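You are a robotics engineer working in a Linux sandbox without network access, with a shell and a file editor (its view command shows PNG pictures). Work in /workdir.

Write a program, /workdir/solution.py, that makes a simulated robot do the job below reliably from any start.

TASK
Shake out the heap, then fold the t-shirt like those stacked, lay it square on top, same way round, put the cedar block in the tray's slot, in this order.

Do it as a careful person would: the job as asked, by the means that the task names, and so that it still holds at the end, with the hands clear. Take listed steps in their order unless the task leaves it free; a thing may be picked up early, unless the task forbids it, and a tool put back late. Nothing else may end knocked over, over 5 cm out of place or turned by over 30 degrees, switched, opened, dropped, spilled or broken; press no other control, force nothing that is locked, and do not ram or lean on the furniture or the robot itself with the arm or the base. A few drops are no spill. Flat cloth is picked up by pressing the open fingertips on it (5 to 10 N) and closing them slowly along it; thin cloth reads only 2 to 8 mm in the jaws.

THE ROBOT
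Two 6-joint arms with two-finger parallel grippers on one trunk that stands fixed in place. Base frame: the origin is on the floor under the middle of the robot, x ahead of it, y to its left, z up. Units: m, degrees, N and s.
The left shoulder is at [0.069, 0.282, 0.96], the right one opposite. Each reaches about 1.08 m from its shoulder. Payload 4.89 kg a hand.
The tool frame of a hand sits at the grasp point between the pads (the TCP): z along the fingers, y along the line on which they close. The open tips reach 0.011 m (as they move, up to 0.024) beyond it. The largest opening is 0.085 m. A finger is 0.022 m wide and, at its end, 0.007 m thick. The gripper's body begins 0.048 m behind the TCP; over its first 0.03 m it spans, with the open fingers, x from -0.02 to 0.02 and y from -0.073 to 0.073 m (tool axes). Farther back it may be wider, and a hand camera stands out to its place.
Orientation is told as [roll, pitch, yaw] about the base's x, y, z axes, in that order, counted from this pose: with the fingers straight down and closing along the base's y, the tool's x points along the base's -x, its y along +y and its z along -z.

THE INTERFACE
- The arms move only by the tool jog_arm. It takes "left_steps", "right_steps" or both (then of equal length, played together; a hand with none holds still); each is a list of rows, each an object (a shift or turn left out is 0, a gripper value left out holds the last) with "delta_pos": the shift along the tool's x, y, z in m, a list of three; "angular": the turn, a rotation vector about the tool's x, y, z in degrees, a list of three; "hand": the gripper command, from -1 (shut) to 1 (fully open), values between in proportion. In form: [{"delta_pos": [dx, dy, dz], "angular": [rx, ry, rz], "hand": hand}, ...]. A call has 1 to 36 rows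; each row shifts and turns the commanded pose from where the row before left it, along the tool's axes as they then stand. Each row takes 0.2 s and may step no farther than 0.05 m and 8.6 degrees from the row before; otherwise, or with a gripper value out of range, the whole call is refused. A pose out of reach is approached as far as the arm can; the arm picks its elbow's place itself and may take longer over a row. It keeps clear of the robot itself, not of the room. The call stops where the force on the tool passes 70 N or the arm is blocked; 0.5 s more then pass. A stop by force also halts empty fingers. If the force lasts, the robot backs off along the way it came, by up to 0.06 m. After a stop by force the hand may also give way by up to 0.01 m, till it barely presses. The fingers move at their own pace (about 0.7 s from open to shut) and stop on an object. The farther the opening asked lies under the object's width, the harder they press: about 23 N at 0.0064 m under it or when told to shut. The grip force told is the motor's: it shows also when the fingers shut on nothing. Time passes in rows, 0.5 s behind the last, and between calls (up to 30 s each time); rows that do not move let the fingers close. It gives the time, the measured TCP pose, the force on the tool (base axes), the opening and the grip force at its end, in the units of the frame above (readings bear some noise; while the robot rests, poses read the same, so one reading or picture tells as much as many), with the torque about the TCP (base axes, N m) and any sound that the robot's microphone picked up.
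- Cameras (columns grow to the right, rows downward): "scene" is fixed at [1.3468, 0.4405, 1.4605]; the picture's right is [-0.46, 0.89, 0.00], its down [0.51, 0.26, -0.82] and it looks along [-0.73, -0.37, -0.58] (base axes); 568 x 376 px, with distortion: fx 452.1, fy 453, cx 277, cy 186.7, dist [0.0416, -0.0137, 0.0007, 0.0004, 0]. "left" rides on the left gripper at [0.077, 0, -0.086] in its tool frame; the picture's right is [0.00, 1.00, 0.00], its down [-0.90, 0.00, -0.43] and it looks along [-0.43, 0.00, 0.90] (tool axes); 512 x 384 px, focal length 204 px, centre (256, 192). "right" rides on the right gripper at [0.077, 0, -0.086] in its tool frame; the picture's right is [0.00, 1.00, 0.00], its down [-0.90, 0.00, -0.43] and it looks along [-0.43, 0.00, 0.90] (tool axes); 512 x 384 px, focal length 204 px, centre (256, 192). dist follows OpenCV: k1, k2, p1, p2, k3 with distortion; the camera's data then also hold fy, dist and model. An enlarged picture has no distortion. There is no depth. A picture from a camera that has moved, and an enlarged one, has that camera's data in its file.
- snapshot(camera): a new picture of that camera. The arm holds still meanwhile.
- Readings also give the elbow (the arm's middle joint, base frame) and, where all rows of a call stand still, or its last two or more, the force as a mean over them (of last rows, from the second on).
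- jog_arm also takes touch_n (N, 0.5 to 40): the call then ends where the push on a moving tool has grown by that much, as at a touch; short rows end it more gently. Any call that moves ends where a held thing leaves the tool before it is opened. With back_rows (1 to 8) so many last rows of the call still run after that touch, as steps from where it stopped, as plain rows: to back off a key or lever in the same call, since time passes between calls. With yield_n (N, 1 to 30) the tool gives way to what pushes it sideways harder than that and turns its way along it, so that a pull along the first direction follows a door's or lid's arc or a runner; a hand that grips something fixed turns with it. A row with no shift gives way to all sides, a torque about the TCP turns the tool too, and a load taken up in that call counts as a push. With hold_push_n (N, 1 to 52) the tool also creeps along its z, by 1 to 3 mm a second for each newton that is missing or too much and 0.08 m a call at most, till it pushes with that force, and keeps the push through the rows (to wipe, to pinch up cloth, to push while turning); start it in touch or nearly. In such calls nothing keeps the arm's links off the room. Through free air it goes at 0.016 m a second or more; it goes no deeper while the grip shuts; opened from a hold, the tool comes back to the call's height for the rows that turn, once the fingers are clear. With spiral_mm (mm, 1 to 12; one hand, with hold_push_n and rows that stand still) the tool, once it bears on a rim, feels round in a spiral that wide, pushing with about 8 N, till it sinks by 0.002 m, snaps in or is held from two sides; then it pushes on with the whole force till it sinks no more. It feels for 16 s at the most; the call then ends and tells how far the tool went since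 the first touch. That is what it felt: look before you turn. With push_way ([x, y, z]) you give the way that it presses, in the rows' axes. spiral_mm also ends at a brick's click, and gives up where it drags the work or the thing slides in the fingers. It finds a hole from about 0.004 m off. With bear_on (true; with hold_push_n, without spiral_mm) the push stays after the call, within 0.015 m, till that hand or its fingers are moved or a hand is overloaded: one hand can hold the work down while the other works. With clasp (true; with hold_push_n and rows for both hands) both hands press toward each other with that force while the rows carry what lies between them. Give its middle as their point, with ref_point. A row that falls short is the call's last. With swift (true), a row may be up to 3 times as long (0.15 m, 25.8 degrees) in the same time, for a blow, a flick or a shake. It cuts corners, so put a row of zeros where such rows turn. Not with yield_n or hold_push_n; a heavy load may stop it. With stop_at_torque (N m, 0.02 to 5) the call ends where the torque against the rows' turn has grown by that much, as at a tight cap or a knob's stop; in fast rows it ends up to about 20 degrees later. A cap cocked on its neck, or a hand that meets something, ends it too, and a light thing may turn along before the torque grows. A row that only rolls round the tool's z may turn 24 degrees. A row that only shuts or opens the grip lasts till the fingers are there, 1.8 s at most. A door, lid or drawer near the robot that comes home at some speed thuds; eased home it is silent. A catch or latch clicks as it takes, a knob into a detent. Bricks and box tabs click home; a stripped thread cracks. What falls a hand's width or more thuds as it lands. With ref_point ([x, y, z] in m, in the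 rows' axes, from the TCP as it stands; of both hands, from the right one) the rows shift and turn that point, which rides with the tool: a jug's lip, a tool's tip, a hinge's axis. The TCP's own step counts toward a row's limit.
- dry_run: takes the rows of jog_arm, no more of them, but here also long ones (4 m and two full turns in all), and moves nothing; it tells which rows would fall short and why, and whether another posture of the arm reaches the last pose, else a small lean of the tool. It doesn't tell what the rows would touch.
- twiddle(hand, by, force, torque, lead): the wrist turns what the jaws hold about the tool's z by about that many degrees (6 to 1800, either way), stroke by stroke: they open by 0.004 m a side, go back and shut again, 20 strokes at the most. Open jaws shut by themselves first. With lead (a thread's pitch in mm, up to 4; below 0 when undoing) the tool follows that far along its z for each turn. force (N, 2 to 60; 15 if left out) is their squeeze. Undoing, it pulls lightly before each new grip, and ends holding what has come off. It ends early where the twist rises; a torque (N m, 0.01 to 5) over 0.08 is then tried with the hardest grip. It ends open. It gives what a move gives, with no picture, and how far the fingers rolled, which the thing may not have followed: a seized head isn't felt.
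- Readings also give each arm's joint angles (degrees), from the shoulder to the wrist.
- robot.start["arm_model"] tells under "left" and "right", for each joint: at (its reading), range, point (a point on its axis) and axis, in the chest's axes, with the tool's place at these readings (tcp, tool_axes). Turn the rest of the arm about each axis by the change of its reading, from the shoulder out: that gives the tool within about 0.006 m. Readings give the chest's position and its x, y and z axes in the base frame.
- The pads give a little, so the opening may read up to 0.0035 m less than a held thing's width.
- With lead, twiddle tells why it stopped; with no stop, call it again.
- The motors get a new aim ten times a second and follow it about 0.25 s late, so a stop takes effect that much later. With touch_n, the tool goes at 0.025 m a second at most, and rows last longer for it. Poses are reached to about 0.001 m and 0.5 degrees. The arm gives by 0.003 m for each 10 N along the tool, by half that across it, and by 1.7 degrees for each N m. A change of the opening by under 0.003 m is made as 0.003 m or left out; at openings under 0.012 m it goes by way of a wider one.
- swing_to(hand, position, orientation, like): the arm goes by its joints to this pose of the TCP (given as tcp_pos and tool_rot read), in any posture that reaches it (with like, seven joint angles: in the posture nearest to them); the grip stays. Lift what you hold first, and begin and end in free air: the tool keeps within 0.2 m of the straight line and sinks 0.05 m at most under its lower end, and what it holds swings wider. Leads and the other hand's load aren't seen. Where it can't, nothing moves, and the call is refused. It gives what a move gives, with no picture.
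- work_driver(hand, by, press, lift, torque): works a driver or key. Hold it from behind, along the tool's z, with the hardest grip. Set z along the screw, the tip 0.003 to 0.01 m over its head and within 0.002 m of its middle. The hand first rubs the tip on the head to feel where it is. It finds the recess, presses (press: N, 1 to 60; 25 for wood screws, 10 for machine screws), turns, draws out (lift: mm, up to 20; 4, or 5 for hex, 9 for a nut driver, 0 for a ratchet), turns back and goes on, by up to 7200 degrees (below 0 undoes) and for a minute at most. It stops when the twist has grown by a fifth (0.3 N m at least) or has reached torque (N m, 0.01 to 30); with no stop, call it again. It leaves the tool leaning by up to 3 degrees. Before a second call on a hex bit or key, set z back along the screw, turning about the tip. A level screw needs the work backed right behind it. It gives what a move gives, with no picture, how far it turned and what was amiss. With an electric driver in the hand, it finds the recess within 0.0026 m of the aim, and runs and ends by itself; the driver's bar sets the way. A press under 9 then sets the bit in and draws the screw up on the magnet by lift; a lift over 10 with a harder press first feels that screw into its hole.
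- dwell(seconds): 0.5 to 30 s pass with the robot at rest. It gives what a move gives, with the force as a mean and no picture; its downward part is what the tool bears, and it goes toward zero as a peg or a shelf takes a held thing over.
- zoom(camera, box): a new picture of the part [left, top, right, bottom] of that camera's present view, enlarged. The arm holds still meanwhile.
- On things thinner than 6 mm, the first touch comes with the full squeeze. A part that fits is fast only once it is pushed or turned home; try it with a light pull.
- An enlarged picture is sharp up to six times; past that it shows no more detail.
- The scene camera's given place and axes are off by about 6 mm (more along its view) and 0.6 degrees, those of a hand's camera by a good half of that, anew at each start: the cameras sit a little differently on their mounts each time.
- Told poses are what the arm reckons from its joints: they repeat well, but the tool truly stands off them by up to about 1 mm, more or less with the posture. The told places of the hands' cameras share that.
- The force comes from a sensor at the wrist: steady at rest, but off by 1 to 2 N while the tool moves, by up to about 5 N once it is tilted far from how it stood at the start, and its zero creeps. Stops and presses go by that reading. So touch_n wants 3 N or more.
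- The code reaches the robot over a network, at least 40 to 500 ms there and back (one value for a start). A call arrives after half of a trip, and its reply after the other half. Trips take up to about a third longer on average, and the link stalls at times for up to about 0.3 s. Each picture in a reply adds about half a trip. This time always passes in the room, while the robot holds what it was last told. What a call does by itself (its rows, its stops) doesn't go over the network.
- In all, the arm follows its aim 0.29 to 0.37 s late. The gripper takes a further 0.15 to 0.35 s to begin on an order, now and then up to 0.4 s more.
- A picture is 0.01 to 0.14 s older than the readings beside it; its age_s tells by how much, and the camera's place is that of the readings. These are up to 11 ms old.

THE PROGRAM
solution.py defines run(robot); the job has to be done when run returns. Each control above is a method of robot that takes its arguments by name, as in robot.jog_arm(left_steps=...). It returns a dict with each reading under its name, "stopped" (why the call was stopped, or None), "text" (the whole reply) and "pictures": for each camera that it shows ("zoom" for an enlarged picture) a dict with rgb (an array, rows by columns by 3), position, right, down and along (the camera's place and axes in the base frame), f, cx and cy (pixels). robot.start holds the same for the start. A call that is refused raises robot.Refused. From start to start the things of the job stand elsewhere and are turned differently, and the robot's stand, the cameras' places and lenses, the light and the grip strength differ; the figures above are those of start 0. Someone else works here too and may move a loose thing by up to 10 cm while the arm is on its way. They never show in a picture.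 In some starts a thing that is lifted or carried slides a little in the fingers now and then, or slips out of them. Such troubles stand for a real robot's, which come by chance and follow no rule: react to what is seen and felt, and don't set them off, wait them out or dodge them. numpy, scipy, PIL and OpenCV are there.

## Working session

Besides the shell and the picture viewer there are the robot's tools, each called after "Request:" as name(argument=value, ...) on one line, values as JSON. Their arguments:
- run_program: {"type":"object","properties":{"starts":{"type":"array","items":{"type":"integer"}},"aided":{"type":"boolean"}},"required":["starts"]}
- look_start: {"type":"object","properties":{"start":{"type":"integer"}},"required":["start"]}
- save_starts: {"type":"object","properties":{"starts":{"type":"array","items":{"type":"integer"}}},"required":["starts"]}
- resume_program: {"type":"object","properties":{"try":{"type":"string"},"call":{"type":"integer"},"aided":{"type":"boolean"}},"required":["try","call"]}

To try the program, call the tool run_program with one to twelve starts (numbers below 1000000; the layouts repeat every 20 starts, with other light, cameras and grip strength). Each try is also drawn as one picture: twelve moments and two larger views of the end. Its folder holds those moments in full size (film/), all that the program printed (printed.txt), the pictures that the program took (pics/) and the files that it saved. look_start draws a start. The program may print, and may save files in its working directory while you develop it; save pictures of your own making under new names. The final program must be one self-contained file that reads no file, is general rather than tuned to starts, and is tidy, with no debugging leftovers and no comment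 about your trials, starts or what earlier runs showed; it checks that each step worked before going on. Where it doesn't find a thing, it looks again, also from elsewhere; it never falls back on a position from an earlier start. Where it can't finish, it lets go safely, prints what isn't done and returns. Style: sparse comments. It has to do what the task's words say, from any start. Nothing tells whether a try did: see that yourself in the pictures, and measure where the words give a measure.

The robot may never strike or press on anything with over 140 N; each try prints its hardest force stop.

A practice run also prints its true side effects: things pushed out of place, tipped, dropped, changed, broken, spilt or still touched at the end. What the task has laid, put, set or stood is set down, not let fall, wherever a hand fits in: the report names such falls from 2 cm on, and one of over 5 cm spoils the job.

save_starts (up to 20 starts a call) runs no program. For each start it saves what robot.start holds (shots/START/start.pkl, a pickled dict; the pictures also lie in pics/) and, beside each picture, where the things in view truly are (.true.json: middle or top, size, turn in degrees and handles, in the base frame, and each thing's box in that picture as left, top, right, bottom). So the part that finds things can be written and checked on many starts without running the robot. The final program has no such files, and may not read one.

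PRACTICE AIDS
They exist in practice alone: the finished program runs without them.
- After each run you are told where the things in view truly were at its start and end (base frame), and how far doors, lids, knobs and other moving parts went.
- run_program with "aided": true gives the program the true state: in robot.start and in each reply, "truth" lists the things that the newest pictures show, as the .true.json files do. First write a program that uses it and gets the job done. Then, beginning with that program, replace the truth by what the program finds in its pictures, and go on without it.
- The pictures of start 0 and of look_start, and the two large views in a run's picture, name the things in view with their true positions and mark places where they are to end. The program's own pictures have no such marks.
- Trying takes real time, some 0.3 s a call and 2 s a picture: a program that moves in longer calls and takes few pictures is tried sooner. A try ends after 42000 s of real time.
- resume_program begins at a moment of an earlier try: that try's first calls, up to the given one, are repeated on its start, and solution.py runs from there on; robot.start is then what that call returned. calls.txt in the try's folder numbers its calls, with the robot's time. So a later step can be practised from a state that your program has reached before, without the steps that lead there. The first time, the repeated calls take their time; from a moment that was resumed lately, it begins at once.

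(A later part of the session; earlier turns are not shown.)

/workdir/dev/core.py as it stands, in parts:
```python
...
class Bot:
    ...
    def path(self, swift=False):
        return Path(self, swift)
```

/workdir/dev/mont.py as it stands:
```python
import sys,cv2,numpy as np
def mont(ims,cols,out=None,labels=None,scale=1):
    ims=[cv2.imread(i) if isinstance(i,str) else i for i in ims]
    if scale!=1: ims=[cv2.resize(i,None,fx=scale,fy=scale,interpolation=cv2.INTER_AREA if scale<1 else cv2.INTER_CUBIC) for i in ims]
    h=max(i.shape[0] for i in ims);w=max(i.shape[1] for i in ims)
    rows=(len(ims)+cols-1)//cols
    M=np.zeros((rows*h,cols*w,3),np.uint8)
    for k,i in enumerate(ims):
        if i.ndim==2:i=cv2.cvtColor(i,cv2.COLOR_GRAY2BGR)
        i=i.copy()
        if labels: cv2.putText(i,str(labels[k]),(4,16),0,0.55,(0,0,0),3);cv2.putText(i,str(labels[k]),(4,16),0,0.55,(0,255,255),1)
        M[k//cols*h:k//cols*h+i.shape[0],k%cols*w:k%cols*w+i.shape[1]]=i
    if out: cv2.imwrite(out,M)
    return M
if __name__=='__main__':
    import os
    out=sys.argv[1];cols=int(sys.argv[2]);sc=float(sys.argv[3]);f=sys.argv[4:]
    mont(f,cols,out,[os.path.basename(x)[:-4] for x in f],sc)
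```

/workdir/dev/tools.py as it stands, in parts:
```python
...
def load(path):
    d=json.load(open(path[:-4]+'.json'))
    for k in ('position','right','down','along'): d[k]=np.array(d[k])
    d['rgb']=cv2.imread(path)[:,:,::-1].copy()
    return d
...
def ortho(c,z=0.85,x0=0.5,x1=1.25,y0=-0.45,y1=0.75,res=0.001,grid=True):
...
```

```bash
cd /workdir; for s in 0 1 2; do echo == $s; sed 's/{.swift.: True}//; s/stopped in row.*got/STOP/; s/jog_arm//; s/real=[0-9]*//' runs/006_start$s/log.txt | cut -c1-210; done
```

```text
== 0
#1  n=2 t=1.7    | l [0.68, 0.15, 1.1] [0, -10, 0] F[0.1, 0.6, 0.1] g0.0304 | r [0.68, -0.15, 1.1] [0, -10, 0] F[0.1, 0.3, -0.2] g0.0304
y-close yaw0
#2  n=13 t=4.9  stopped in row 12 (left hand): the arm was blocked (hand on the other arm); the commanded pose is now the measured one  | l [0.684, 0.062, 1.1] [-4, -10, 0] F[1.1, 0.7, 0.1] g0.0304 | r [0.684, 
     ! stops so far: 1
     ! stopped in row 12 (left hand): the arm was blocked (hand on the other arm); the commanded pose is now the measured one
#3  n=2 t=6.2    | l [0.679, 0.151, 1.103] [-3, -10, 0] F[0.2, -0.2, -0.1] g0.0304 | r [0.679, -0.15, 1.102] [2, -10, 0] F[0.1, 0.7, -0.3] g0.0304
     ! stops so far: 1
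#4  n=2 t=7.4    | l [0.679, 0.149, 1.101] [0, -30, -16] F[0.3, -0.3, 0.1] g0.0304 | r [0.68, -0.15, 1.1] [0, -30, 15] F[0.2, 1.2, -0.7] g0.0304
     ! stops so far: 1
y-close yaw15 lean30
#5  n=13 t=11.0  stopped in row 13 (left hand): the force on the tool passed its limit at 76 N (the readings are from after the stop) (hand on the other arm); the commanded pose is now the measured one  | l [0.
     ! stops so far: 2, the hardest at 76 N
     ! stopped in row 13 (left hand): the force on the tool passed its limit at 76 N (the readings are from after the stop) (hand on the other arm); the commanded pose is now the measured one
#6  n=3 t=12.4    | l [0.678, 0.148, 1.103] [-6, -32, -15] F[0.0, -0.5, -0.2] g0.0271 | r [0.678, -0.15, 1.104] [5, -32, 15] F[0.3, 1.0, -0.8] g0.0304
     ! stops so far: 2, the hardest at 76 N
#7  n=2 t=14.3    | l [0.68, 0.151, 1.101] [-15, -10, 0] F[0.3, -0.2, -0.2] g0.0304 | r [0.679, -0.15, 1.1] [15, -10, 0] F[0.1, 0.1, -0.2] g0.0304
     ! stops so far: 2, the hardest at 76 N
y-close roll15
#8  n=13 t=17.7    | l [0.684, 0.035, 1.104] [-22, -10, 0] F[0.2, 54.5, -0.1] g0.0300 | r [0.683, -0.035, 1.104] [22, -11, 0] F[0.9, -53.5, 0.2] g0.0300
     ! stops so far: 2, the hardest at 76 N
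#9  n=3 t=19.2    | l [0.674, 0.134, 1.11] [-15, -10, 0] F[0.2, -0.4, 0.5] g0.0304 | r [0.674, -0.134, 1.11] [15, -10, 0] F[0.3, 0.7, -0.1] g0.0304
     ! stops so far: 2, the hardest at 76 N
#10  n=5 t=21.2    | l [0.68, 0.15, 1.1] [0, 0, -90] F[-0.1, -0.4, -0.2] g0.0304 | r [0.681, -0.15, 1.1] [0, 0, 90] F[0.0, 0.2, 0.3] g0.0304
     ! stops so far: 2, the hardest at 76 N
x-close
#11  n=13 t=24.3  stopped in row 12 (left hand): the arm was blocked (hand on the other arm); the commanded pose is now the measured one  | l [0.681, 0.053, 1.1] [0, -1, -90] F[0.5, 0.2, -0.2] g0.0304 | r [0.68
     ! stops so far: 3, the hardest at 76 N
     ! stopped in row 12 (left hand): the arm was blocked (hand on the other arm); the commanded pose is now the measured one
#12  n=3 t=25.7    | l [0.68, 0.15, 1.101] [0, 0, -90] F[0.5, -0.4, 0.2] g0.0304 | r [0.68, -0.151, 1.101] [0, 0, 90] F[0.0, -0.1, -0.2] g0.0304
     ! stops so far: 3, the hardest at 76 N
#13  n=1 t=26.8    | l [0.68, 0.15, 1.1] [0, -15, -90] F[-0.2, 0.4, -0.4] g0.0304 | r [0.679, -0.149, 1.101] [0, -15, 90] F[0.3, -0.3, 0.0] g0.0304
     ! stops so far: 3, the hardest at 76 N
x-close lean15
#14  n=13 t=30.2    | l [0.681, 0.026, 1.101] [0, -18, -90] F[-0.6, 20.9, -0.1] g0.0304 | r [0.681, -0.024, 1.101] [0, -18, 90] F[0.4, -20.9, 0.3] g0.0304
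     ! stops so far: 3, the hardest at 76 N
#15  n=3 t=31.9    | l [0.679, 0.144, 1.105] [0, -15, -90] F[0.3, -0.4, -0.1] g0.0304 | r [0.679, -0.144, 1.105] [0, -15, 90] F[0.0, 0.2, 0.3] g0.0304
     ! stops so far: 3, the hardest at 76 N
#16  n=1 t=32.9    | l [0.679, 0.15, 1.101] [0, -30, -90] F[-0.9, -0.4, -0.3] g0.0304 | r [0.68, -0.15, 1.101] [0, -30, 90] F[0.3, -0.5, 0.1] g0.0304
     ! stops so far: 3, the hardest at 76 N
x-close lean30
#17  n=13 t=36.4    | l [0.68, 0.021, 1.101] [0, -30, -90] F[-1.7, 5.3, -0.9] g0.0304 | r [0.68, -0.021, 1.102] [0, -29, 90] F[1.2, -5.6, 0.5] g0.0304
     ! stops so far: 3, the hardest at 76 N
#18  n=3 t=37.9    | l [0.68, 0.149, 1.099] [0, -30, -90] F[-0.3, -0.5, -0.7] g0.0304 | r [0.679, -0.15, 1.099] [0, -30, 90] F[0.7, -0.2, 0.1] g0.0304
     ! stops so far: 3, the hardest at 76 N
#19  n=3 t=39.3    | l [0.68, 0.15, 1.1] [0, -20, -45] F[0.0, 0.2, -0.3] g0.0304 | r [0.68, -0.15, 1.1] [0, -20, 45] F[0.1, 0.3, -0.2] g0.0304
     ! stops so far: 3, the hardest at 76 N
45 lean20
#20  n=13 t=42.8    | l [0.682, 0.031, 1.101] [-2, -22, -47] F[0.4, 40.3, 0.3] g0.0276 | r [0.682, -0.031, 1.101] [2, -22, 47] F[-0.3, -40.0, -0.5] g0.0283
     ! stops so far: 3, the hardest at 76 N
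#21  n=3 t=44.2    | l [0.672, 0.138, 1.105] [0, -20, -45] F[0.2, -0.1, -0.3] g0.0304 | r [0.672, -0.138, 1.105] [0, -20, 45] F[0.5, 0.4, 0.0] g0.0304
     ! stops so far: 3, the hardest at 76 N
left hand would fall short: row 1 (row 1: the arm would meet the other arm; short by 0.011 m and 5.0 degrees; another posture of the arm reaches the last pose) / right hand would fall short: row 1 (row 1: the a
== 1
#1  n=3 t=1.3    | l [0.699, 0.25, 0.951] [0, 0, 0] F[0.1, -0.3, 0.6] g0.0404
#2  n=3 t=2.5    | l [0.701, 0.25, 0.882] [0, 0, 0] F[0.3, 0.0, 0.7] g0.0404
#3  n=8 t=4.3  STOP {'touch_n': 4} | l [0.7, 0.25, 0.872] [0, 0, 0] F[0.0, 0.7, 0.6] g0.0404
     ! STOP
#4 dwell n=0 t=5.4   {'seconds': 0.5} | l [0.7, 0.25, 0.872] [0, 0, 0] F[0.0, 0.3, 0.3] g0.0404 | r [0.458, -0.122, 1.206] [0, 0, 0] F[-0.4, 0.3, 0.3] g0.0852
tip z 0.849
#5  n=1 t=6.3    | l [0.7, 0.25, 0.872] [0, 0, 0] F[-1.0, 1.0, 4.3] g0.0404
#6  n=1 t=7.2    | l [0.7, 0.25, 0.872] [0, 0, 0] F[-0.8, 1.1, 4.3] g0.0404
#7  n=1 t=8.0    | l [0.7, 0.25, 0.872] [0, 0, 0] F[-0.8, 0.7, 4.4] g0.0404
#8  n=1 t=8.9    | l [0.701, 0.25, 0.9] [0, 0, 0] F[-0.5, -0.1, -0.4] g0.0404
#9  n=2 t=10.0    | l [0.7, 0.25, 0.884] [0, 0, 0] F[-0.3, 0.4, 0.3] g0.0000
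#10  n=8 t=11.9  STOP {'touch_n': 4} | l [0.7, 0.25, 0.874] [0, 0, 0] F[0.6, 0.6, 0.8] g0.0000
     ! STOP
#11 dwell n=0 t=13.0   {'seconds': 0.5} | l [0.7, 0.25, 0.874] [0, 0, 0] F[0.1, 0.5, 0.8] g0.0000 | r [0.458, -0.122, 1.206] [0, 0, 0] F[0.1, 0.0, -0.4] g0.0852
tip z 0.849
#12  n=1 t=13.8    | l [0.7, 0.25, 0.874] [0, 0, 0] F[-0.6, 0.6, 4.6] g0.0000
#13  n=1 t=14.7    | l [0.7, 0.25, 0.874] [0, 0, 0] F[-0.6, 1.0, 4.7] g0.0000
#14  n=1 t=15.6    | l [0.7, 0.25, 0.874] [0, 0, 0] F[-0.9, 0.7, 4.7] g0.0000
#15  n=1 t=16.5    | l [0.7, 0.25, 0.901] [0, 0, 0] F[-0.4, 0.4, 0.2] g0.0000
#16  n=2 t=17.6    | l [0.7, 0.25, 0.871] [0, 0, 0] F[0.0, 0.5, 0.0] g0.0808
#17  n=8 t=19.5  STOP {'touch_n': 4} | l [0.701, 0.25, 0.86] [0, 0, 0] F[0.2, 0.0, 1.1] g0.0848
     ! STOP
#18 dwell n=0 t=20.5   {'seconds': 0.5} | l [0.701, 0.25, 0.861] [0, 0, 0] F[0.2, -0.1, 1.0] g0.0848 | r [0.458, -0.122, 1.206] [0, 0, 0] F[-0.2, 0.2, 0.1] g0.0852
tip z 0.85
#19  n=1 t=21.4    | l [0.7, 0.25, 0.86] [0, 0, 0] F[0.2, 0.2, 4.8] g0.0852
#20  n=1 t=22.3    | l [0.7, 0.25, 0.86] [0, 0, 0] F[-0.5, 0.1, 4.5] g0.0852
#21  n=1 t=23.2    | l [0.7, 0.25, 0.86] [0, 0, 0] F[-0.6, 0.2, 4.4] g0.0852
#22  n=1 t=24.1    | l [0.7, 0.25, 0.888] [0, 0, 0] F[-0.1, -0.5, 0.3] g0.0848
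#23  n=6 t=25.9    | l [0.687, 0.25, 0.885] [0, -35, 0] F[-0.1, 0.2, -0.7] g0.0400
#24  n=8 t=27.8  STOP {'touch_n': 4} | l [0.687, 0.25, 0.874] [0, -35, 0] F[-0.2, 0.3, 0.3] g0.0400
     ! STOP
#25 dwell n=0 t=28.9   {'seconds': 0.5} | l [0.687, 0.25, 0.874] [0, -35, 0] F[-0.5, 0.6, -0.3] g0.0400 | r [0.458, -0.122, 1.206] [0, 0, 0] F[0.0, 0.2, 0.0] g0.0852
tip z 0.849
#26  n=1 t=29.8    | l [0.687, 0.25, 0.874] [0, -35, 0] F[-2.4, 2.0, 3.6] g0.0400
#27  n=1 t=30.6    | l [0.687, 0.25, 0.874] [0, -35, 0] F[-2.7, 2.1, 4.2] g0.0400
#28  n=1 t=31.5    | l [0.687, 0.25, 0.874] [0, -35, 0] F[-2.3, 2.0, 4.1] g0.0400
#29  n=1 t=32.4    | l [0.688, 0.25, 0.903] [0, -35, 0] F[-0.7, -0.1, -0.4] g0.0400
== 2
plain
#1  n=1 t=1.8    | l [0.52, 0.211, 1.15] [0, 0, 0] F[0.2, 0.1, -0.1] g0.0400
#2  n=1 t=3.6    | l [0.52, 0.211, 1.15] [0, 0, 0] F[0.2, 0.1, 0.1] g0.0000
#3  n=1 t=5.3    | l [0.52, 0.211, 1.15] [0, 0, 0] F[0.4, 0.2, 0.1] g0.0400
4 moving rows
#4  n=4 t=7.2    | l [0.52, 0.231, 1.15] [0, 0, 0] F[0.1, 0.4, -0.4] g0.0000
#5 dwell n=0 t=8.5   {'seconds': 0.5} | l [0.52, 0.231, 1.15] [0, 0, 0] F[-0.1, 0.2, -0.5] g0.0000 | r [0.515, -0.223, 1.16] [0, 0, 0] F[-0.1, 0.2, 0.0] g0.0851
open 1 moving row
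#6  n=1 t=10.3    | l [0.519, 0.211, 1.15] [0, 0, 0] F[0.1, 0.6, 0.2] g0.0400
#7 dwell n=0 t=11.6   {'seconds': 0.5} | l [0.519, 0.211, 1.15] [0, 0, 0] F[0.1, 0.7, -0.2] g0.0400 | r [0.515, -0.222, 1.16] [0, 0, 0] F[-0.1, 0.1, 0.1] g0.0851
close 1 moving row
#8  n=1 t=13.4    | l [0.519, 0.231, 1.149] [0, 0, 0] F[0.3, -0.3, 0.2] g0.0000
#9 dwell n=0 t=14.6   {'seconds': 0.5} | l [0.519, 0.231, 1.149] [0, 0, 0] F[0.5, -0.2, -0.1] g0.0000 | r [0.515, -0.222, 1.16] [0, 0, 0] F[-0.1, -0.1, 0.0] g0.0851
plain
#10  n=1 t=16.3    | l [0.519, 0.231, 1.149] [0, 0, 0] F[0.6, -0.4, -0.1] g0.0400
#11  n=1 t=18.1    | l [0.519, 0.231, 1.149] [0, 0, 0] F[0.7, -0.3, -0.1] g0.0000
#12  n=1 t=19.8    | l [0.519, 0.231, 1.149] [0, 0, 0] F[0.5, 0.2, -0.1] g0.0400
4 moving rows
#13  n=4 t=21.6    | l [0.519, 0.251, 1.149] [0, 0, 0] F[-0.2, 0.0, -0.1] g0.0000
#14 dwell n=0 t=22.8   {'seconds': 0.5} | l [0.519, 0.251, 1.149] [0, 0, 0] F[0.2, -0.5, 0.0] g0.0000 | r [0.515, -0.223, 1.16] [0, 0, 0] F[0.2, 0.0, 0.0] g0.0851
open 1 moving row
#15  n=1 t=24.6    | l [0.519, 0.231, 1.149] [0, 0, 0] F[0.4, 0.3, -0.3] g0.0400
#16 dwell n=0 t=25.9   {'seconds': 0.5} | l [0.519, 0.231, 1.149] [0, 0, 0] F[0.2, 0.3, -0.3] g0.0400 | r [0.515, -0.222, 1.16] [0, 0, 0] F[0.0, 0.1, 0.1] g0.0851
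close 1 moving row
#17  n=1 t=27.7    | l [0.519, 0.25, 1.149] [0, 0, 0] F[0.0, 0.0, -0.1] g0.0000
#18 dwell n=0 t=28.9   {'seconds': 0.5} | l [0.519, 0.25, 1.149] [0, 0, 0] F[0.1, -0.3, -0.5] g0.0000 | r [0.515, -0.223, 1.16] [0, 0, 0] F[-0.1, 0.1, 0.1] g0.0851
#19  n=1 t=31.1    | l [0.519, 0.25, 1.149] [0, 0, 0] F[0.5, -0.5, -0.1] g0.0851
1 row
#20  n=1 t=32.2    | l [0.52, 0.231, 1.149] [0, 0, 0] F[0.3, 0.0, -0.3] g0.0851
swift 3
#21  n=3 t=34.7    | l [0.52, 0.65, 1.151] [0, 0, 0] F[0.4, -0.2, 0.1] g0.0851
swift 6
#22  n=6 t=37.8    | l [0.52, 0.231, 1.149] [0, 0, 0] F[-0.1, -0.1, -0.4] g0.0851
plain 9
#23  n=9 t=41.4    | l [0.52, 0.65, 1.15] [0, 0, 0] F[0.2, -0.1, 0.2] g0.0851
swift yaw90
#24  n=4 t=43.1    | l [0.52, 0.65, 1.15] [0, 0, -90] F[0.3, 0.0, 0.3] g0.0851
swift lean
#25  n=4 t=44.9    | l [0.52, 0.65, 1.151] [1, -74, -90] F[-0.3, -1.8, 0.8] g0.0851
```

```bash
cd /workdir; ls; ls dev runs; cat dev/core.py; cat dev/devlog.py
```

```text
dev
pics
runs
shots
solution.py
start0
dev:
a.png
b.png
core.py
devlog.py
e1.py
e2.py
e3.py
e4.py
fake.py
lib0.py
mont.py
t3.py
tools.py

runs:
002_start1
003_start0
004_start0
004_start1
004_start10
004_start11
004_start2
004_start3
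004_start4
004_start5
004_start6
004_start7
004_start8
004_start9
005_start0
005_start1
005_start2
005_start3
005_start7
005_start8
006_start0
006_start1
006_start2
import math

import cv2
import numpy as np
from scipy import ndimage, optimize
from scipy.spatial.transform import Rotation

HANDS = ('left', 'right')
SIDE = {'left': 1.0, 'right': -1.0}
OTHER = {'left': 'right', 'right': 'left'}
DOWN = np.diag([-1.0, 1.0, -1.0])
MAX_GAP = 0.085


def vec(*v):
    return np.array(v, float)


def unit(v):
    v = np.asarray(v, float)
    return v / (np.linalg.norm(v) + 1e-12)


def at(xy, z):
    return vec(xy[0], xy[1], z)


def rpy(roll=0.0, pitch=0.0, yaw=0.0):
    return Rotation.from_euler('xyz', [roll, pitch, yaw], degrees=True).as_matrix() @ DOWN


def aim(yaw=0.0, lean=0.0, roll=0.0):
    """Fingers leaning from straight down towards the heading yaw; roll tips them along their closing line."""
    return rpy(roll, -lean, yaw)


def tip_length(gap):
    """How far the fingertips stand beyond the TCP at this opening."""
    return math.sqrt(0.0575 ** 2 - (gap / 2 - 0.0055) ** 2) - 0.033


def turn_between(a, b):
    return Rotation.from_matrix(a.T @ b).as_rotvec(degrees=True)


class Path:
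    """Rows of poses and openings for both hands, played in as few calls as possible."""

    def __init__(self, bot, swift=False):
        self.bot, self.swift = bot, swift
        self.start = {h: (bot.pos(h), bot.rot(h), None) for h in HANDS}
        self.rows = []
        self.used = set()

    def end(self, hand):
        return (self.rows[-1] if self.rows else self.start)[hand]

    def to(self, goals, speed=0.24, gaps=None, rows=1, ease=False):
        """Straight move; goals maps a hand to (position, rotation), either of which may be None."""
        gaps = gaps or {}
        step = min(speed * 0.2, 0.145 if self.swift else 0.049)
        turn = min(25.0 if self.swift else 8.4, max(8.4, step * 170))
        peak = 1.5 if ease else 1.0
        legs = {}
        for h in HANDS:
            p, R, _ = self.end(h)
            q, Q = goals.get(h, (None, None))
            shift = np.zeros(3) if q is None else q - p
            w = np.zeros(3) if Q is None else turn_between(R, Q)
            legs[h] = (p, R, shift, w)
            rows = max(rows, math.ceil(peak * np.linalg.norm(shift) / step - 1e-6),
                       math.ceil(peak * np.linalg.norm(w) / turn - 1e-6))
        self.used |= set(goals) | set(gaps)
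        for i in range(1, rows + 1):
            t = i / rows
            t = t * t * (3 - 2 * t) if ease else t
            self.rows.append({h: (p + t * shift, R @ Rotation.from_rotvec(t * w, degrees=True).as_matrix(), gaps.get(h))
                              for h, (p, R, shift, w) in legs.items()})
        return self

    def by(self, shifts, **kw):
        return self.to({h: (self.end(h)[0] + d, None) for h, d in shifts.items()}, **kw)

    def wait(self, rows, gaps=None):
        return self.to({}, rows=rows, gaps=gaps)

    def play(self, **options):
        if self.swift:
            options['swift'] = True
        last = self.start
        for i in range(0, len(self.rows), 36):
            steps = {h: [] for h in self.used or HANDS}
            for row in self.rows[i:i + 36]:
                for h in steps:
                    (p, R, _), (q, Q, gap) = last[h], row[h]
                    step = {'delta_pos': (R.T @ (q - p)).tolist(), 'angular': turn_between(R, Q).tolist()}
                    if gap is not None:
                        step['hand'] = float(np.clip(2 * gap / MAX_GAP - 1, -1, 1))
                    steps[h].append(step)
                last = row
            reply = self.bot.call('jog_arm', **{h + '_steps': s for h, s in steps.items()}, **options)
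            if reply['stopped']:
                return False
        return all(np.linalg.norm(self.bot.pos(h) - last[h][0]) < 0.015 for h in self.used)


class Bot:
    def __init__(self, robot):
        self.robot = robot
        self.state = robot.start

    def call(self, name, **args):
        reply = getattr(self.robot, name)(**args)
        if 'left_tcp_pos' in reply:
            self.state = reply
        return reply

    def pos(self, hand):
        return np.array(self.state[hand + '_tcp_pos'], float)

    def rot(self, hand):
        return rpy(*self.state[hand + '_tool_rot'])

    def gap(self, hand):
        return self.state[hand + '_finger_gap']

    def force(self, hand):
        return np.array(self.state[hand + '_force'], float)

    def path(self, swift=False):
        return Path(self, swift)

import pickle, time, json
class DevBot(Bot):
    def __init__(self, robot):
        super().__init__(robot)
        self.n = 0; self.k = 0; self.f = open('log.txt', 'a'); self.truth = robot.start.get('truth')
    def log(self, *a):
        print(*[np.round(x, 3).tolist() if isinstance(x, (np.ndarray, float, np.floating)) else x for x in a], file=self.f); self.f.flush()
    def call(self, name, **args):
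        t = time.time()
        r = super().call(name, **args); self.n += 1
        if r.get('truth'): self.truth = r['truth']
        if name not in ('snapshot', 'zoom'):
            s = self.state
            n = max(len(args.get('left_steps', [])), len(args.get('right_steps', [])))
            self.log('#%d %s n=%d t=%.1f real=%.0f' % (self.n, name, n, s['clock'], time.time() - t), r.get('stopped') or '', {k: v for k, v in args.items() if 'steps' not in k} or '',
                     *['| %s %s %s F%s g%.4f' % (h[0], np.round(s[h + '_tcp_pos'], 3).tolist(), np.round(s[h + '_tool_rot']).astype(int).tolist(), s[h + '_force'], s[h + '_finger_gap']) for h in HANDS if h + '_steps' in args or name != 'jog_arm'])
            for line in r['text'].split('\n'):
                if line and not line.startswith(('left_', 'right_', 'clock', 'chest')) and 'joints allow' not in line: self.log('     !', line[:200])
            t = self.shirt()
            if t and r.get('truth'): self.log('     T', t['own_corners'], t['neck'], t['lies_open'], t['top_z'])
        return r
    def shirt(self):
        for t in self.truth or []:
            if 'lies_open' in t: return t
    def thing(self, name):
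        for t in self.truth or []:
            if name in t['name']: return t
    def keep(self, pic, tag):
        self.k += 1
        name = 'p%02d_%s' % (self.k, tag)
        cv2.imwrite(name + '.png', pic['rgb'][:, :, ::-1])
        d = {k: (v.tolist() if isinstance(v, np.ndarray) else v) for k, v in pic.items() if k != 'rgb'}
        d['truth'] = self.shirt(); d['state'] = {k: v for k, v in self.state.items() if k.startswith(('left_', 'right_'))}
        json.dump(d, open(name + '.json', 'w'))
        self.log('   #%d pic' % self.n, name)
        return pic
    def snap(self, cam, tag):
        return self.keep(self.call('snapshot', camera=cam)['pictures'][cam], tag + '_' + cam)
    def zoom(self, cam, box, tag):
        return self.keep(self.call('zoom', camera=cam, box=box)['pictures']['zoom'], tag + '_z' + cam)

def start_no(robot):
    xs = [1.3468, 1.322, 1.2621, 0.9779, 0.7984, 0.854, 1.6986, 1.2011, 1.3075, 1.0863, 0.8162, 0.7302, 1.3605, 0.8358, 1.1151, 1.2305, 0.7973, 1.0562, 1.1271, 1.3938]
    return int(np.argmin(np.abs(np.array(xs) - robot.start['pictures']['scene']['position'][0])))
```

```bash
cd /workdir; cat dev/e3.py; cat dev/tools.py; cat dev/fake.py
```

```text
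TABLE = 0.85
def pinch(b, spots, gap=0.04, press=7, own=False):
    """spots: hand -> (xy, yaw, lean)"""
    above, low = {}, {}
    for h, (xy, yaw, lean) in spots.items():
        R = aim(yaw, lean)
        tip = at(xy, TABLE + 0.008 + 0.011 * math.sin(math.radians(lean)))
        low[h] = (tip - R[:, 2] * tip_length(gap), R)
        above[h] = (low[h][0] + vec(0, 0, 0.05), R)
    b.path(True).to(above, speed=0.5, gaps={h: gap for h in spots}).to(low, speed=0.12).play()
    p = b.path()
    if own:
        p.by({h: vec(0, 0, -0.008) for h in spots})
        for g in (0.75, 0.5, 0.25, 0): p.wait(1, {h: g * gap for h in spots})
        p.play()
    else:
        p.wait(2, {h: gap for h in spots})
        for g in (0.75, 0.5, 0.25, 0): p.wait(1, {h: g * gap for h in spots})
        p.play(hold_push_n=press)

def corners(b):
    return np.array(b.shirt()['own_corners'])

def shake(b, hands):
    p = b.path(True)
    for d in (0.06, -0.1, 0.1, -0.06):
        p.by({h: vec(-0.3 * d, 0, d) for h in hands}, speed=0.7)
    p.wait(3).play()

def run(robot):
    b = DevBot(robot); s = start_no(robot)
    off = {0: (0, 0), 1: (0, 0), 2: (0.03, 0.03), 3: (-0.03, -0.03), 7: (0.03, -0.04), 8: (-0.03, 0.03)}.get(s, (0, 0))
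    own = s in (2, 7, 8)
    c = vec(*b.shirt()['centre'][:2]) + off
    VIEW = {h: (vec(0.62, 0.06 + SIDE[h] * 0.27, 1.17), aim(-SIDE[h] * 50, 20)) for h in HANDS}
    b.path(True).to({'left': (at(c, 1.03), aim(-15, 5)), 'right': VIEW['right']}, speed=0.5).to({'left': (at(c, 0.91), None)}, speed=0.25).wait(1, {'left': 0}).play()
    held = {}
    for hold, z in (('left', 1.36), ('right', 1.46)):
        take = OTHER[hold]; sg = SIDE[hold]
        top = vec(0.75, 0.03, z)
        R = aim(-sg * 25, 55 if z < 1.4 else 80)
        p = b.path(True)
        if hold == 'right':
            p.by({'right': vec(0, 0, 0.1)}, gaps={'left': 0.085})
        p.to({hold: (top, R), take: VIEW[take]}, speed=0.4).play()
        shake(b, [hold])
        b.snap(take, 'hang'); b.snap('scene', 'hang')
        C = corners(b); k = int(np.argmin(C[:, 2])); L = z - C[k, 2]
        b.log('lowest', k, 'L', L, 'dists', np.linalg.norm(C - top, axis=1))
        p = b.path(True).to({hold: (vec(0.78, 0.06 - sg * 0.08, TABLE + L + 0.01), aim(-sg * 25, 50 if z < 1.4 else 70))}, speed=0.3)
        p.to({hold: (vec(0.76, 0.06 + sg * 0.2, TABLE + L - 0.17), aim(-sg * 15, 35 if z < 1.4 else 45)), take: (vec(0.76, 0.06 - sg * 0.17, 1.07), aim(-sg * -20, 5))}, speed=0.25).play()
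        b.snap(take, 'tip'); b.snap('scene', 'tip')
        tip = corners(b)[k]
        d = unit(b.pos(hold)[:2] - tip[:2])
        pinch(b, {take: (tip[:2] + 0.022 * d, 0, 10)}, own=own)
        held[take] = k
        b.snap(take, 'pinched')
    b.path(True).by({'left': vec(0, 0, 0.08)}).to({h: (vec(0.78, 0.06 + SIDE[h] * (L / 2 - 0.055), 1.28), aim(-SIDE[h] * 10, 45)) for h in HANDS}, speed=0.35).play()
    b.path().by({h: vec(0, SIDE[h] * 0.055, 0) for h in HANDS}, rows=6).play(touch_n=3)
    shake(b, HANDS)
    b.snap('scene', 'diag')
    low = 1.28 - corners(b)[:, 2].min()
    ys = {h: b.pos(h)[1] - SIDE[h] * 0.005 for h in HANDS}
    p = b.path(True).to({h: (vec(0.95, ys[h], TABLE + low + 0.02), aim(-SIDE[h] * 10, 55)) for h in HANDS}, speed=0.3)
    p.to({h: (vec(0.64, ys[h], TABLE + 0.05), aim(0, 30)) for h in HANDS}, speed=0.3).wait(2, {h: 0.05 for h in HANDS})
    p.by({h: vec(-0.03, 0, 0.06) for h in HANDS}).to({'left': (vec(0.72, 0.12, 1.25), aim(-5, 5)), 'right': (vec(0.6, -0.25, 1.2), aim(20, 10))}, speed=0.5, gaps={h: 0.085 for h in HANDS}).play()
    b.snap('left', 'diaglaid'); b.snap('scene', 'diaglaid')
    C = corners(b); mid = vec(*b.shirt()['centre'][:2])
    ks = sorted((2, 3), key=lambda k: -C[k, 1])
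    spots = {}
    for h, k in zip(HANDS, ks):
        xy = C[k, :2] + 0.022 * unit(mid - C[k, :2])
        spots[h] = (xy, -SIDE[h] * 15, 10 if xy[0] < 0.85 else 35)
    pinch(b, spots, own=own)
    b.path(True).by({h: vec(0, 0, 0.08) for h in HANDS}).to({h: (vec(0.78, 0.06 + SIDE[h] * 0.17, 1.33), aim(-SIDE[h] * 10, 50)) for h in HANDS}, speed=0.35).play()
    b.path().by({h: vec(0, SIDE[h] * 0.11, 0) for h in HANDS}, rows=11).play(touch_n=3)
    shake(b, HANDS)
    b.snap('scene', 'sleeves')
    low = 1.33 - corners(b)[:, 2].min()
    ys = {h: b.pos(h)[1] - SIDE[h] * 0.005 for h in HANDS}
    p = b.path(True).to({h: (vec(0.96, ys[h], TABLE + low + 0.02), aim(-SIDE[h] * 10, 60)) for h in HANDS}, speed=0.3)
    p.to({h: (vec(0.66, ys[h], TABLE + 0.04), aim(0, 30)) for h in HANDS}, speed=0.3).wait(2, {h: 0.05 for h in HANDS})
    p.by({h: vec(-0.03, 0, 0.06) for h in HANDS}).to({'left': (vec(0.72, 0.12, 1.25), aim(-5, 5)), 'right': (vec(0.6, -0.25, 1.2), aim(20, 10))}, speed=0.5, gaps={h: 0.085 for h in HANDS}).play()
    b.snap('left', 'flat'); b.zoom('left', [116, 60, 396, 270], 'flat'); b.snap('scene', 'flat')
import json,pickle,glob,os,sys
import numpy as np,cv2
from scipy.spatial.transform import Rotation as Rot
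sys.path.insert(0,'/workdir/dev')
from mont import mont
R0=np.diag([-1.,1,-1])
def rpy(r=0,p=0,y=0): return Rot.from_euler('xyz',[r,p,y],degrees=True).as_matrix()@R0
def load(path):
    d=json.load(open(path[:-4]+'.json'))
    for k in ('position','right','down','along'): d[k]=np.array(d[k])
    d['rgb']=cv2.imread(path)[:,:,::-1].copy()
    return d
def project(c,P):
    Q=np.asarray(P,float)-c['position']
    z=Q@c['along'];x=Q@c['right']/z;y=Q@c['down']/z
    if c.get('dist') is not None:
        k1,k2,p1,p2,k3=c['dist'];r2=x*x+y*y;g=1+k1*r2+k2*r2**2+k3*r2**3
        x,y=x*g+2*p1*x*y+p2*(r2+2*x*x),y*g+p1*(r2+2*y*y)+2*p2*x*y
    return np.stack([c['cx']+c['f']*x,c['cy']+c.get('fy',c['f'])*y],-1)
def ortho(c,z=0.85,x0=0.5,x1=1.25,y0=-0.45,y1=0.75,res=0.001,grid=True):
    X,Y=np.meshgrid(np.arange(x1,x0,-res),np.arange(y1,y0,-res),indexing='ij')
    uv=project(c,np.stack([X,Y,np.full_like(X,z)],-1)).astype(np.float32)
    im=cv2.remap(c['rgb'],uv[...,0]-0.5,uv[...,1]-0.5,cv2.INTER_LINEAR)[:,:,::-1].copy()
    if grid:
        for x in np.arange(np.ceil(x0*10)/10,x1,0.1):
            v=int(round((x1-x)/res));im[v:v+1,::4]=(255,0,0);cv2.putText(im,'%.1f'%x,(2,v-2),0,0.4,(255,0,0),1)
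        for y in np.arange(np.ceil(y0*10)/10,y1,0.1):
            u=int(round((y1-y)/res));im[::4,u:u+1]=(255,0,0);cv2.putText(im,'%.1f'%y,(u+2,im.shape[0]-4),0,0.4,(255,0,0),1)
    return im
M=pickle.load(open('/workdir/shots/0/start.pkl','rb'))['arm_model']
class Arm:
    def __init__(s,h):
        m=M[h];k=[0,1,3,4,5,6]
        s.at=np.array(m['at'])[k];s.rng=np.array(m['range'])[k];s.pt=np.array(m['point'])[k]+[0,0,0.96];s.ax=np.array(m['axis'])[k]
        s.ax/=np.linalg.norm(s.ax,axis=1)[:,None]
        s.tcp=np.array(m['tcp'])+[0,0,0.96];s.R=np.array(m['tool_axes']).T
    def fk(s,q):
        R=np.eye(3);t=np.zeros(3);pts=[];axs=[]
        for i in range(6):
            p=R@s.pt[i]+t;a=R@s.ax[i];pts.append(p);axs.append(a)
            D=Rot.from_rotvec(a*np.radians(q[i]-s.at[i])).as_matrix()
            R=D@R;t=D@(t-p)+p
        return R@s.tcp+t,R@s.R,np.array(pts),np.array(axs)
    def ik(s,p,R,q=None,it=60):
        q=(s.at if q is None else np.array(q,float)).copy()
        for _ in range(it):
            p0,R1,pts,axs=s.fk(q)
            e=np.r_[p-p0,0.3*Rot.from_matrix(R@R1.T).as_rotvec()]
            if np.linalg.norm(e)<1e-4:break
            J=np.r_[np.cross(axs,p0-pts).T,0.3*axs.T]
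            d=np.degrees(J.T@np.linalg.solve(J@J.T+1e-4*np.eye(6),e))
            d*=min(1,12/np.abs(d).max())
            q=np.clip(q+d,s.rng[:,0],s.rng[:,1])
        return q,np.linalg.norm(e)
"""Kinematics-only stand-in: checks row limits, reach and hand clearance."""
import sys,pickle,os,json
sys.path.insert(0,'/workdir/dev')
from tools import *
class Refused(Exception): pass
class Fake:
    Refused=Refused
    def __init__(s,n=0,truth=None,render=None):
        s.start=pickle.load(open(f'/workdir/shots/{n}/start.pkl','rb'))
        T={}
        for c in ['scene','left','right']:
            for t in json.load(open(f'/workdir/shots/{n}/pics/000_{c}.true.json'))['things']: T[t['name']]=t
        s.start['truth']=list(T.values());s.truthf=truth;s.render=render
        s.arm={h:Arm(h) for h in ('left','right')};s.t=0
        s.q={h:np.array(s.start[h+'_joint angles'])[[0,1,3,4,5,6]] for h in s.arm}
        s.p={h:np.array(s.start[h+'_tcp_pos']) for h in s.arm};s.R={h:rpy(*s.start[h+'_tool_rot']) for h in s.arm}
        s.g={h:0.085 for h in s.arm};s.n=0
    def reply(s):
        r={'stopped':None,'text':'','clock':s.t,'pictures':{}}
        for h in s.arm:
            r[h+'_tcp_pos']=s.p[h].tolist();r[h+'_tool_rot']=Rot.from_matrix(s.R[h]@R0).as_euler('xyz',degrees=True).tolist()
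            r[h+'_force']=[0,0,0];r[h+'_finger_gap']=max(s.g[h],0.005);r[h+'_joint angles']=np.insert(s.q[h],2,0).tolist();r[h+'_grasp_force']=0;r[h+'_wrist_torque']=[0,0,0]
        r['truth']=s.truthf(s) if s.truthf else s.start['truth']
        return r
    def caps(s,h):
        p,R,pts,ax=s.arm[h].fk(s.q[h]);w=p-0.242*R[:,2]
        return [(p+0.015*R[:,2],p-0.04*R[:,2],0.02),(p-0.07*R[:,2],w,0.05),(w,pts[4],0.055),(pts[4],pts[3],0.055),(pts[3],pts[2],0.055),(p+R@[0.07,0,-0.09],p+R@[0.03,0,-0.1],0.025)]
    def jog_arm(s,left_steps=None,right_steps=None,swift=False,**k):
        S={h:v for h,v in (('left',left_steps),('right',right_steps)) if v}
        n=len(next(iter(S.values())));assert n<=36 and all(len(v)==n for v in S.values());s.n+=1
        warn={}
        for i in range(n):
            for h,v in S.items():
                d=np.array(v[i].get('delta_pos',[0,0,0]));a=np.array(v[i].get('angular',[0,0,0]))
                assert np.linalg.norm(d)<=(0.15 if swift else 0.05) and np.linalg.norm(a)<=(25.8 if swift else 8.6),(d,a)
                s.p[h]=s.p[h]+s.R[h]@d;s.R[h]=s.R[h]@Rot.from_rotvec(a,degrees=True).as_matrix()
                if 'hand' in v[i]: s.g[h]=(v[i]['hand']+1)/2*0.085
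                q,e=s.arm[h].ik(s.p[h],s.R[h],s.q[h],30)
                if np.abs(q-s.q[h]).max()>(45 if swift else 25): warn[h+' jump']=(i,np.round(q-s.q[h]))
                s.q[h]=q
                if e>1e-3 or q[2]<10: warn[h+' reach']=(i,np.round(s.p[h],3),round(e,3),np.round(q))
                if abs(q[4])<15 or abs(q[4])>165: warn[h+' wrist']=(i,np.round(q))
                for j,(a_,b_,r) in enumerate(s.caps(h)[1:]):
                    for c in (a_,b_):
                        if c[0]+r>0.605 and c[2]-r<0.85: warn[h+' table']=(i,j,np.round(c,3))
            t=np.linspace(0,1,8)[:,None]
            m=min(np.linalg.norm((a+t*(b-a))[:,None]-(c+t*(d-c))[None],axis=2).min()-r1-r2 for a,b,r1 in s.caps('left') for c,d,r2 in s.caps('right'))
            if m<0.03: warn['arms']=(i,round(m,3))
        if warn: print('WARN call',s.n,warn)
        s.t+=0.2*n+0.8
        return s.reply()
    def dwell(s,seconds):
        s.t+=seconds+0.3;s.n+=1;return s.reply()
    def snapshot(s,camera):
        s.t+=0.4;s.n+=1;p=dict(s.start['pictures'][camera])
        if camera!='scene':
            R=s.R[camera];p.update(position=s.p[camera]+R@[0.077,0,-0.086],right=R@[0,1,0],down=R@[-0.9023,0,-0.4311],along=R@[-0.4311,0,0.9023])
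        if s.render: p['rgb']=s.render(s,p)
        return {'stopped':None,'text':'','pictures':{camera:p}}
    def zoom(s,camera,box):
        p=s.snapshot(camera)['pictures'][camera];k=512/(box[2]-box[0])
        p.update(f=p['f']*k,cx=(p['cx']-box[0])*k,cy=(p['cy']-box[1])*k)
        if s.render: p['rgb']=s.render(s,p)
        return {'stopped':None,'text':'','pictures':{'zoom':p}}
def loadsol(path='/workdir/solution.py'):
    import importlib.util
    sp=importlib.util.spec_from_file_location('sol',path);m=importlib.util.module_from_spec(sp);sp.loader.exec_module(m);return m
```

```bash
cd /workdir; ls runs/005_start1 runs/005_start1/pics | head -80; python3 dev/mont.py dev/a.png 3 1.0 runs/005_start{0,1,2,3,7,8}/pics/p12*.png 2>&1 | tail -1 ; ls runs/005_start1/p12*
```

```text
runs/005_start1:
calls.txt
film
film.png
log.txt
p01_hang_right.json
p01_hang_right.png
p02_hang_scene.json
p02_hang_scene.png
p03_tip_right.json
p03_tip_right.png
p04_tip_scene.json
p04_tip_scene.png
p05_pinched_right.json
p05_pinched_right.png
p06_hang_left.json
p06_hang_left.png
p07_hang_scene.json
p07_hang_scene.png
p08_tip_left.json
p08_tip_left.png
p09_tip_scene.json
p09_tip_scene.png
p10_pinched_left.json
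p10_pinched_left.png
p11_diag_scene.json
p11_diag_scene.png
p12_diaglaid_left.json
p12_diaglaid_left.png
p13_diaglaid_scene.json
p13_diaglaid_scene.png
p14_sleeves_scene.json
p14_sleeves_scene.png
p15_flat_left.json
p15_flat_left.png
p16_flat_zleft.json
p16_flat_zleft.png
p17_flat_scene.json
p17_flat_scene.png
pics
printed.txt
solution.py

runs/005_start1/pics:
000_left.json
000_left.png
000_right.json
000_right.png
000_scene.json
000_scene.png
006_right.json
006_right.png
007_scene.json
007_scene.png
009_right.json
009_right.png
010_scene.json
010_scene.png
014_right.json
014_right.png
018_left.json
018_left.png
019_scene.json
019_scene.png
021_left.json
021_left.png
022_scene.json
022_scene.png
026_left.json
026_left.png
031_scene.json
031_scene.png
034_left.json
034_left.png
035_scene.json
035_scene.png
043_scene.json
043_scene.png
046_left.json
046_left.png
AttributeError: 'NoneType' object has no attribute 'shape'
runs/005_start1/p12_diaglaid_left.json
runs/005_start1/p12_diaglaid_left.png
```

View /workdir/start0/pics/000_scene.png

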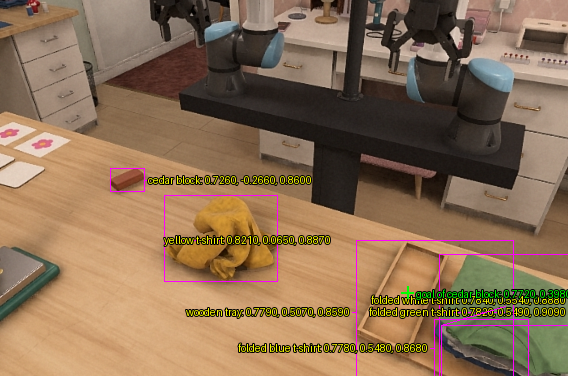

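```bash
cd /workdir; cat dev/mont.py; cat > dev/t4.py <<'E'
import sys; sys.path.insert(0,'/workdir/dev')
from tools import *
ims=[]
for tag in ('p12*left','p15*left'):
  for s in (0,1,2,3,7,8):
    f=glob.glob(f'runs/005_start{s}/{tag}.png')
    if not f: continue
    c=load(f[0]); ims.append(ortho(c,0.855,0.55,1.15,-0.3,0.42,0.0015))
rows=[np.hstack(ims[i:i+3]) for i in range(0,12,3)]
cv2.imwrite('dev/a.png',np.vstack(rows))
E
python3 dev/t4.py
```

```text
import sys,cv2,numpy as np
def mont(ims,cols,out=None,labels=None,scale=1):
    ims=[cv2.imread(i) if isinstance(i,str) else i for i in ims]
    if scale!=1: ims=[cv2.resize(i,None,fx=scale,fy=scale,interpolation=cv2.INTER_AREA if scale<1 else cv2.INTER_CUBIC) for i in ims]
    h=max(i.shape[0] for i in ims);w=max(i.shape[1] for i in ims)
    rows=(len(ims)+cols-1)//cols
    M=np.zeros((rows*h,cols*w,3),np.uint8)
    for k,i in enumerate(ims):
        if i.ndim==2:i=cv2.cvtColor(i,cv2.COLOR_GRAY2BGR)
        i=i.copy()
        if labels: cv2.putText(i,str(labels[k]),(4,16),0,0.55,(0,0,0),3);cv2.putText(i,str(labels[k]),(4,16),0,0.55,(0,255,255),1)
        M[k//cols*h:k//cols*h+i.shape[0],k%cols*w:k%cols*w+i.shape[1]]=i
    if out: cv2.imwrite(out,M)
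    return M
if __name__=='__main__':
    import os
    out=sys.argv[1];cols=int(sys.argv[2]);sc=float(sys.argv[3]);f=sys.argv[4:]
    mont(f,cols,out,[os.path.basename(x)[:-4] for x in f],sc)
```

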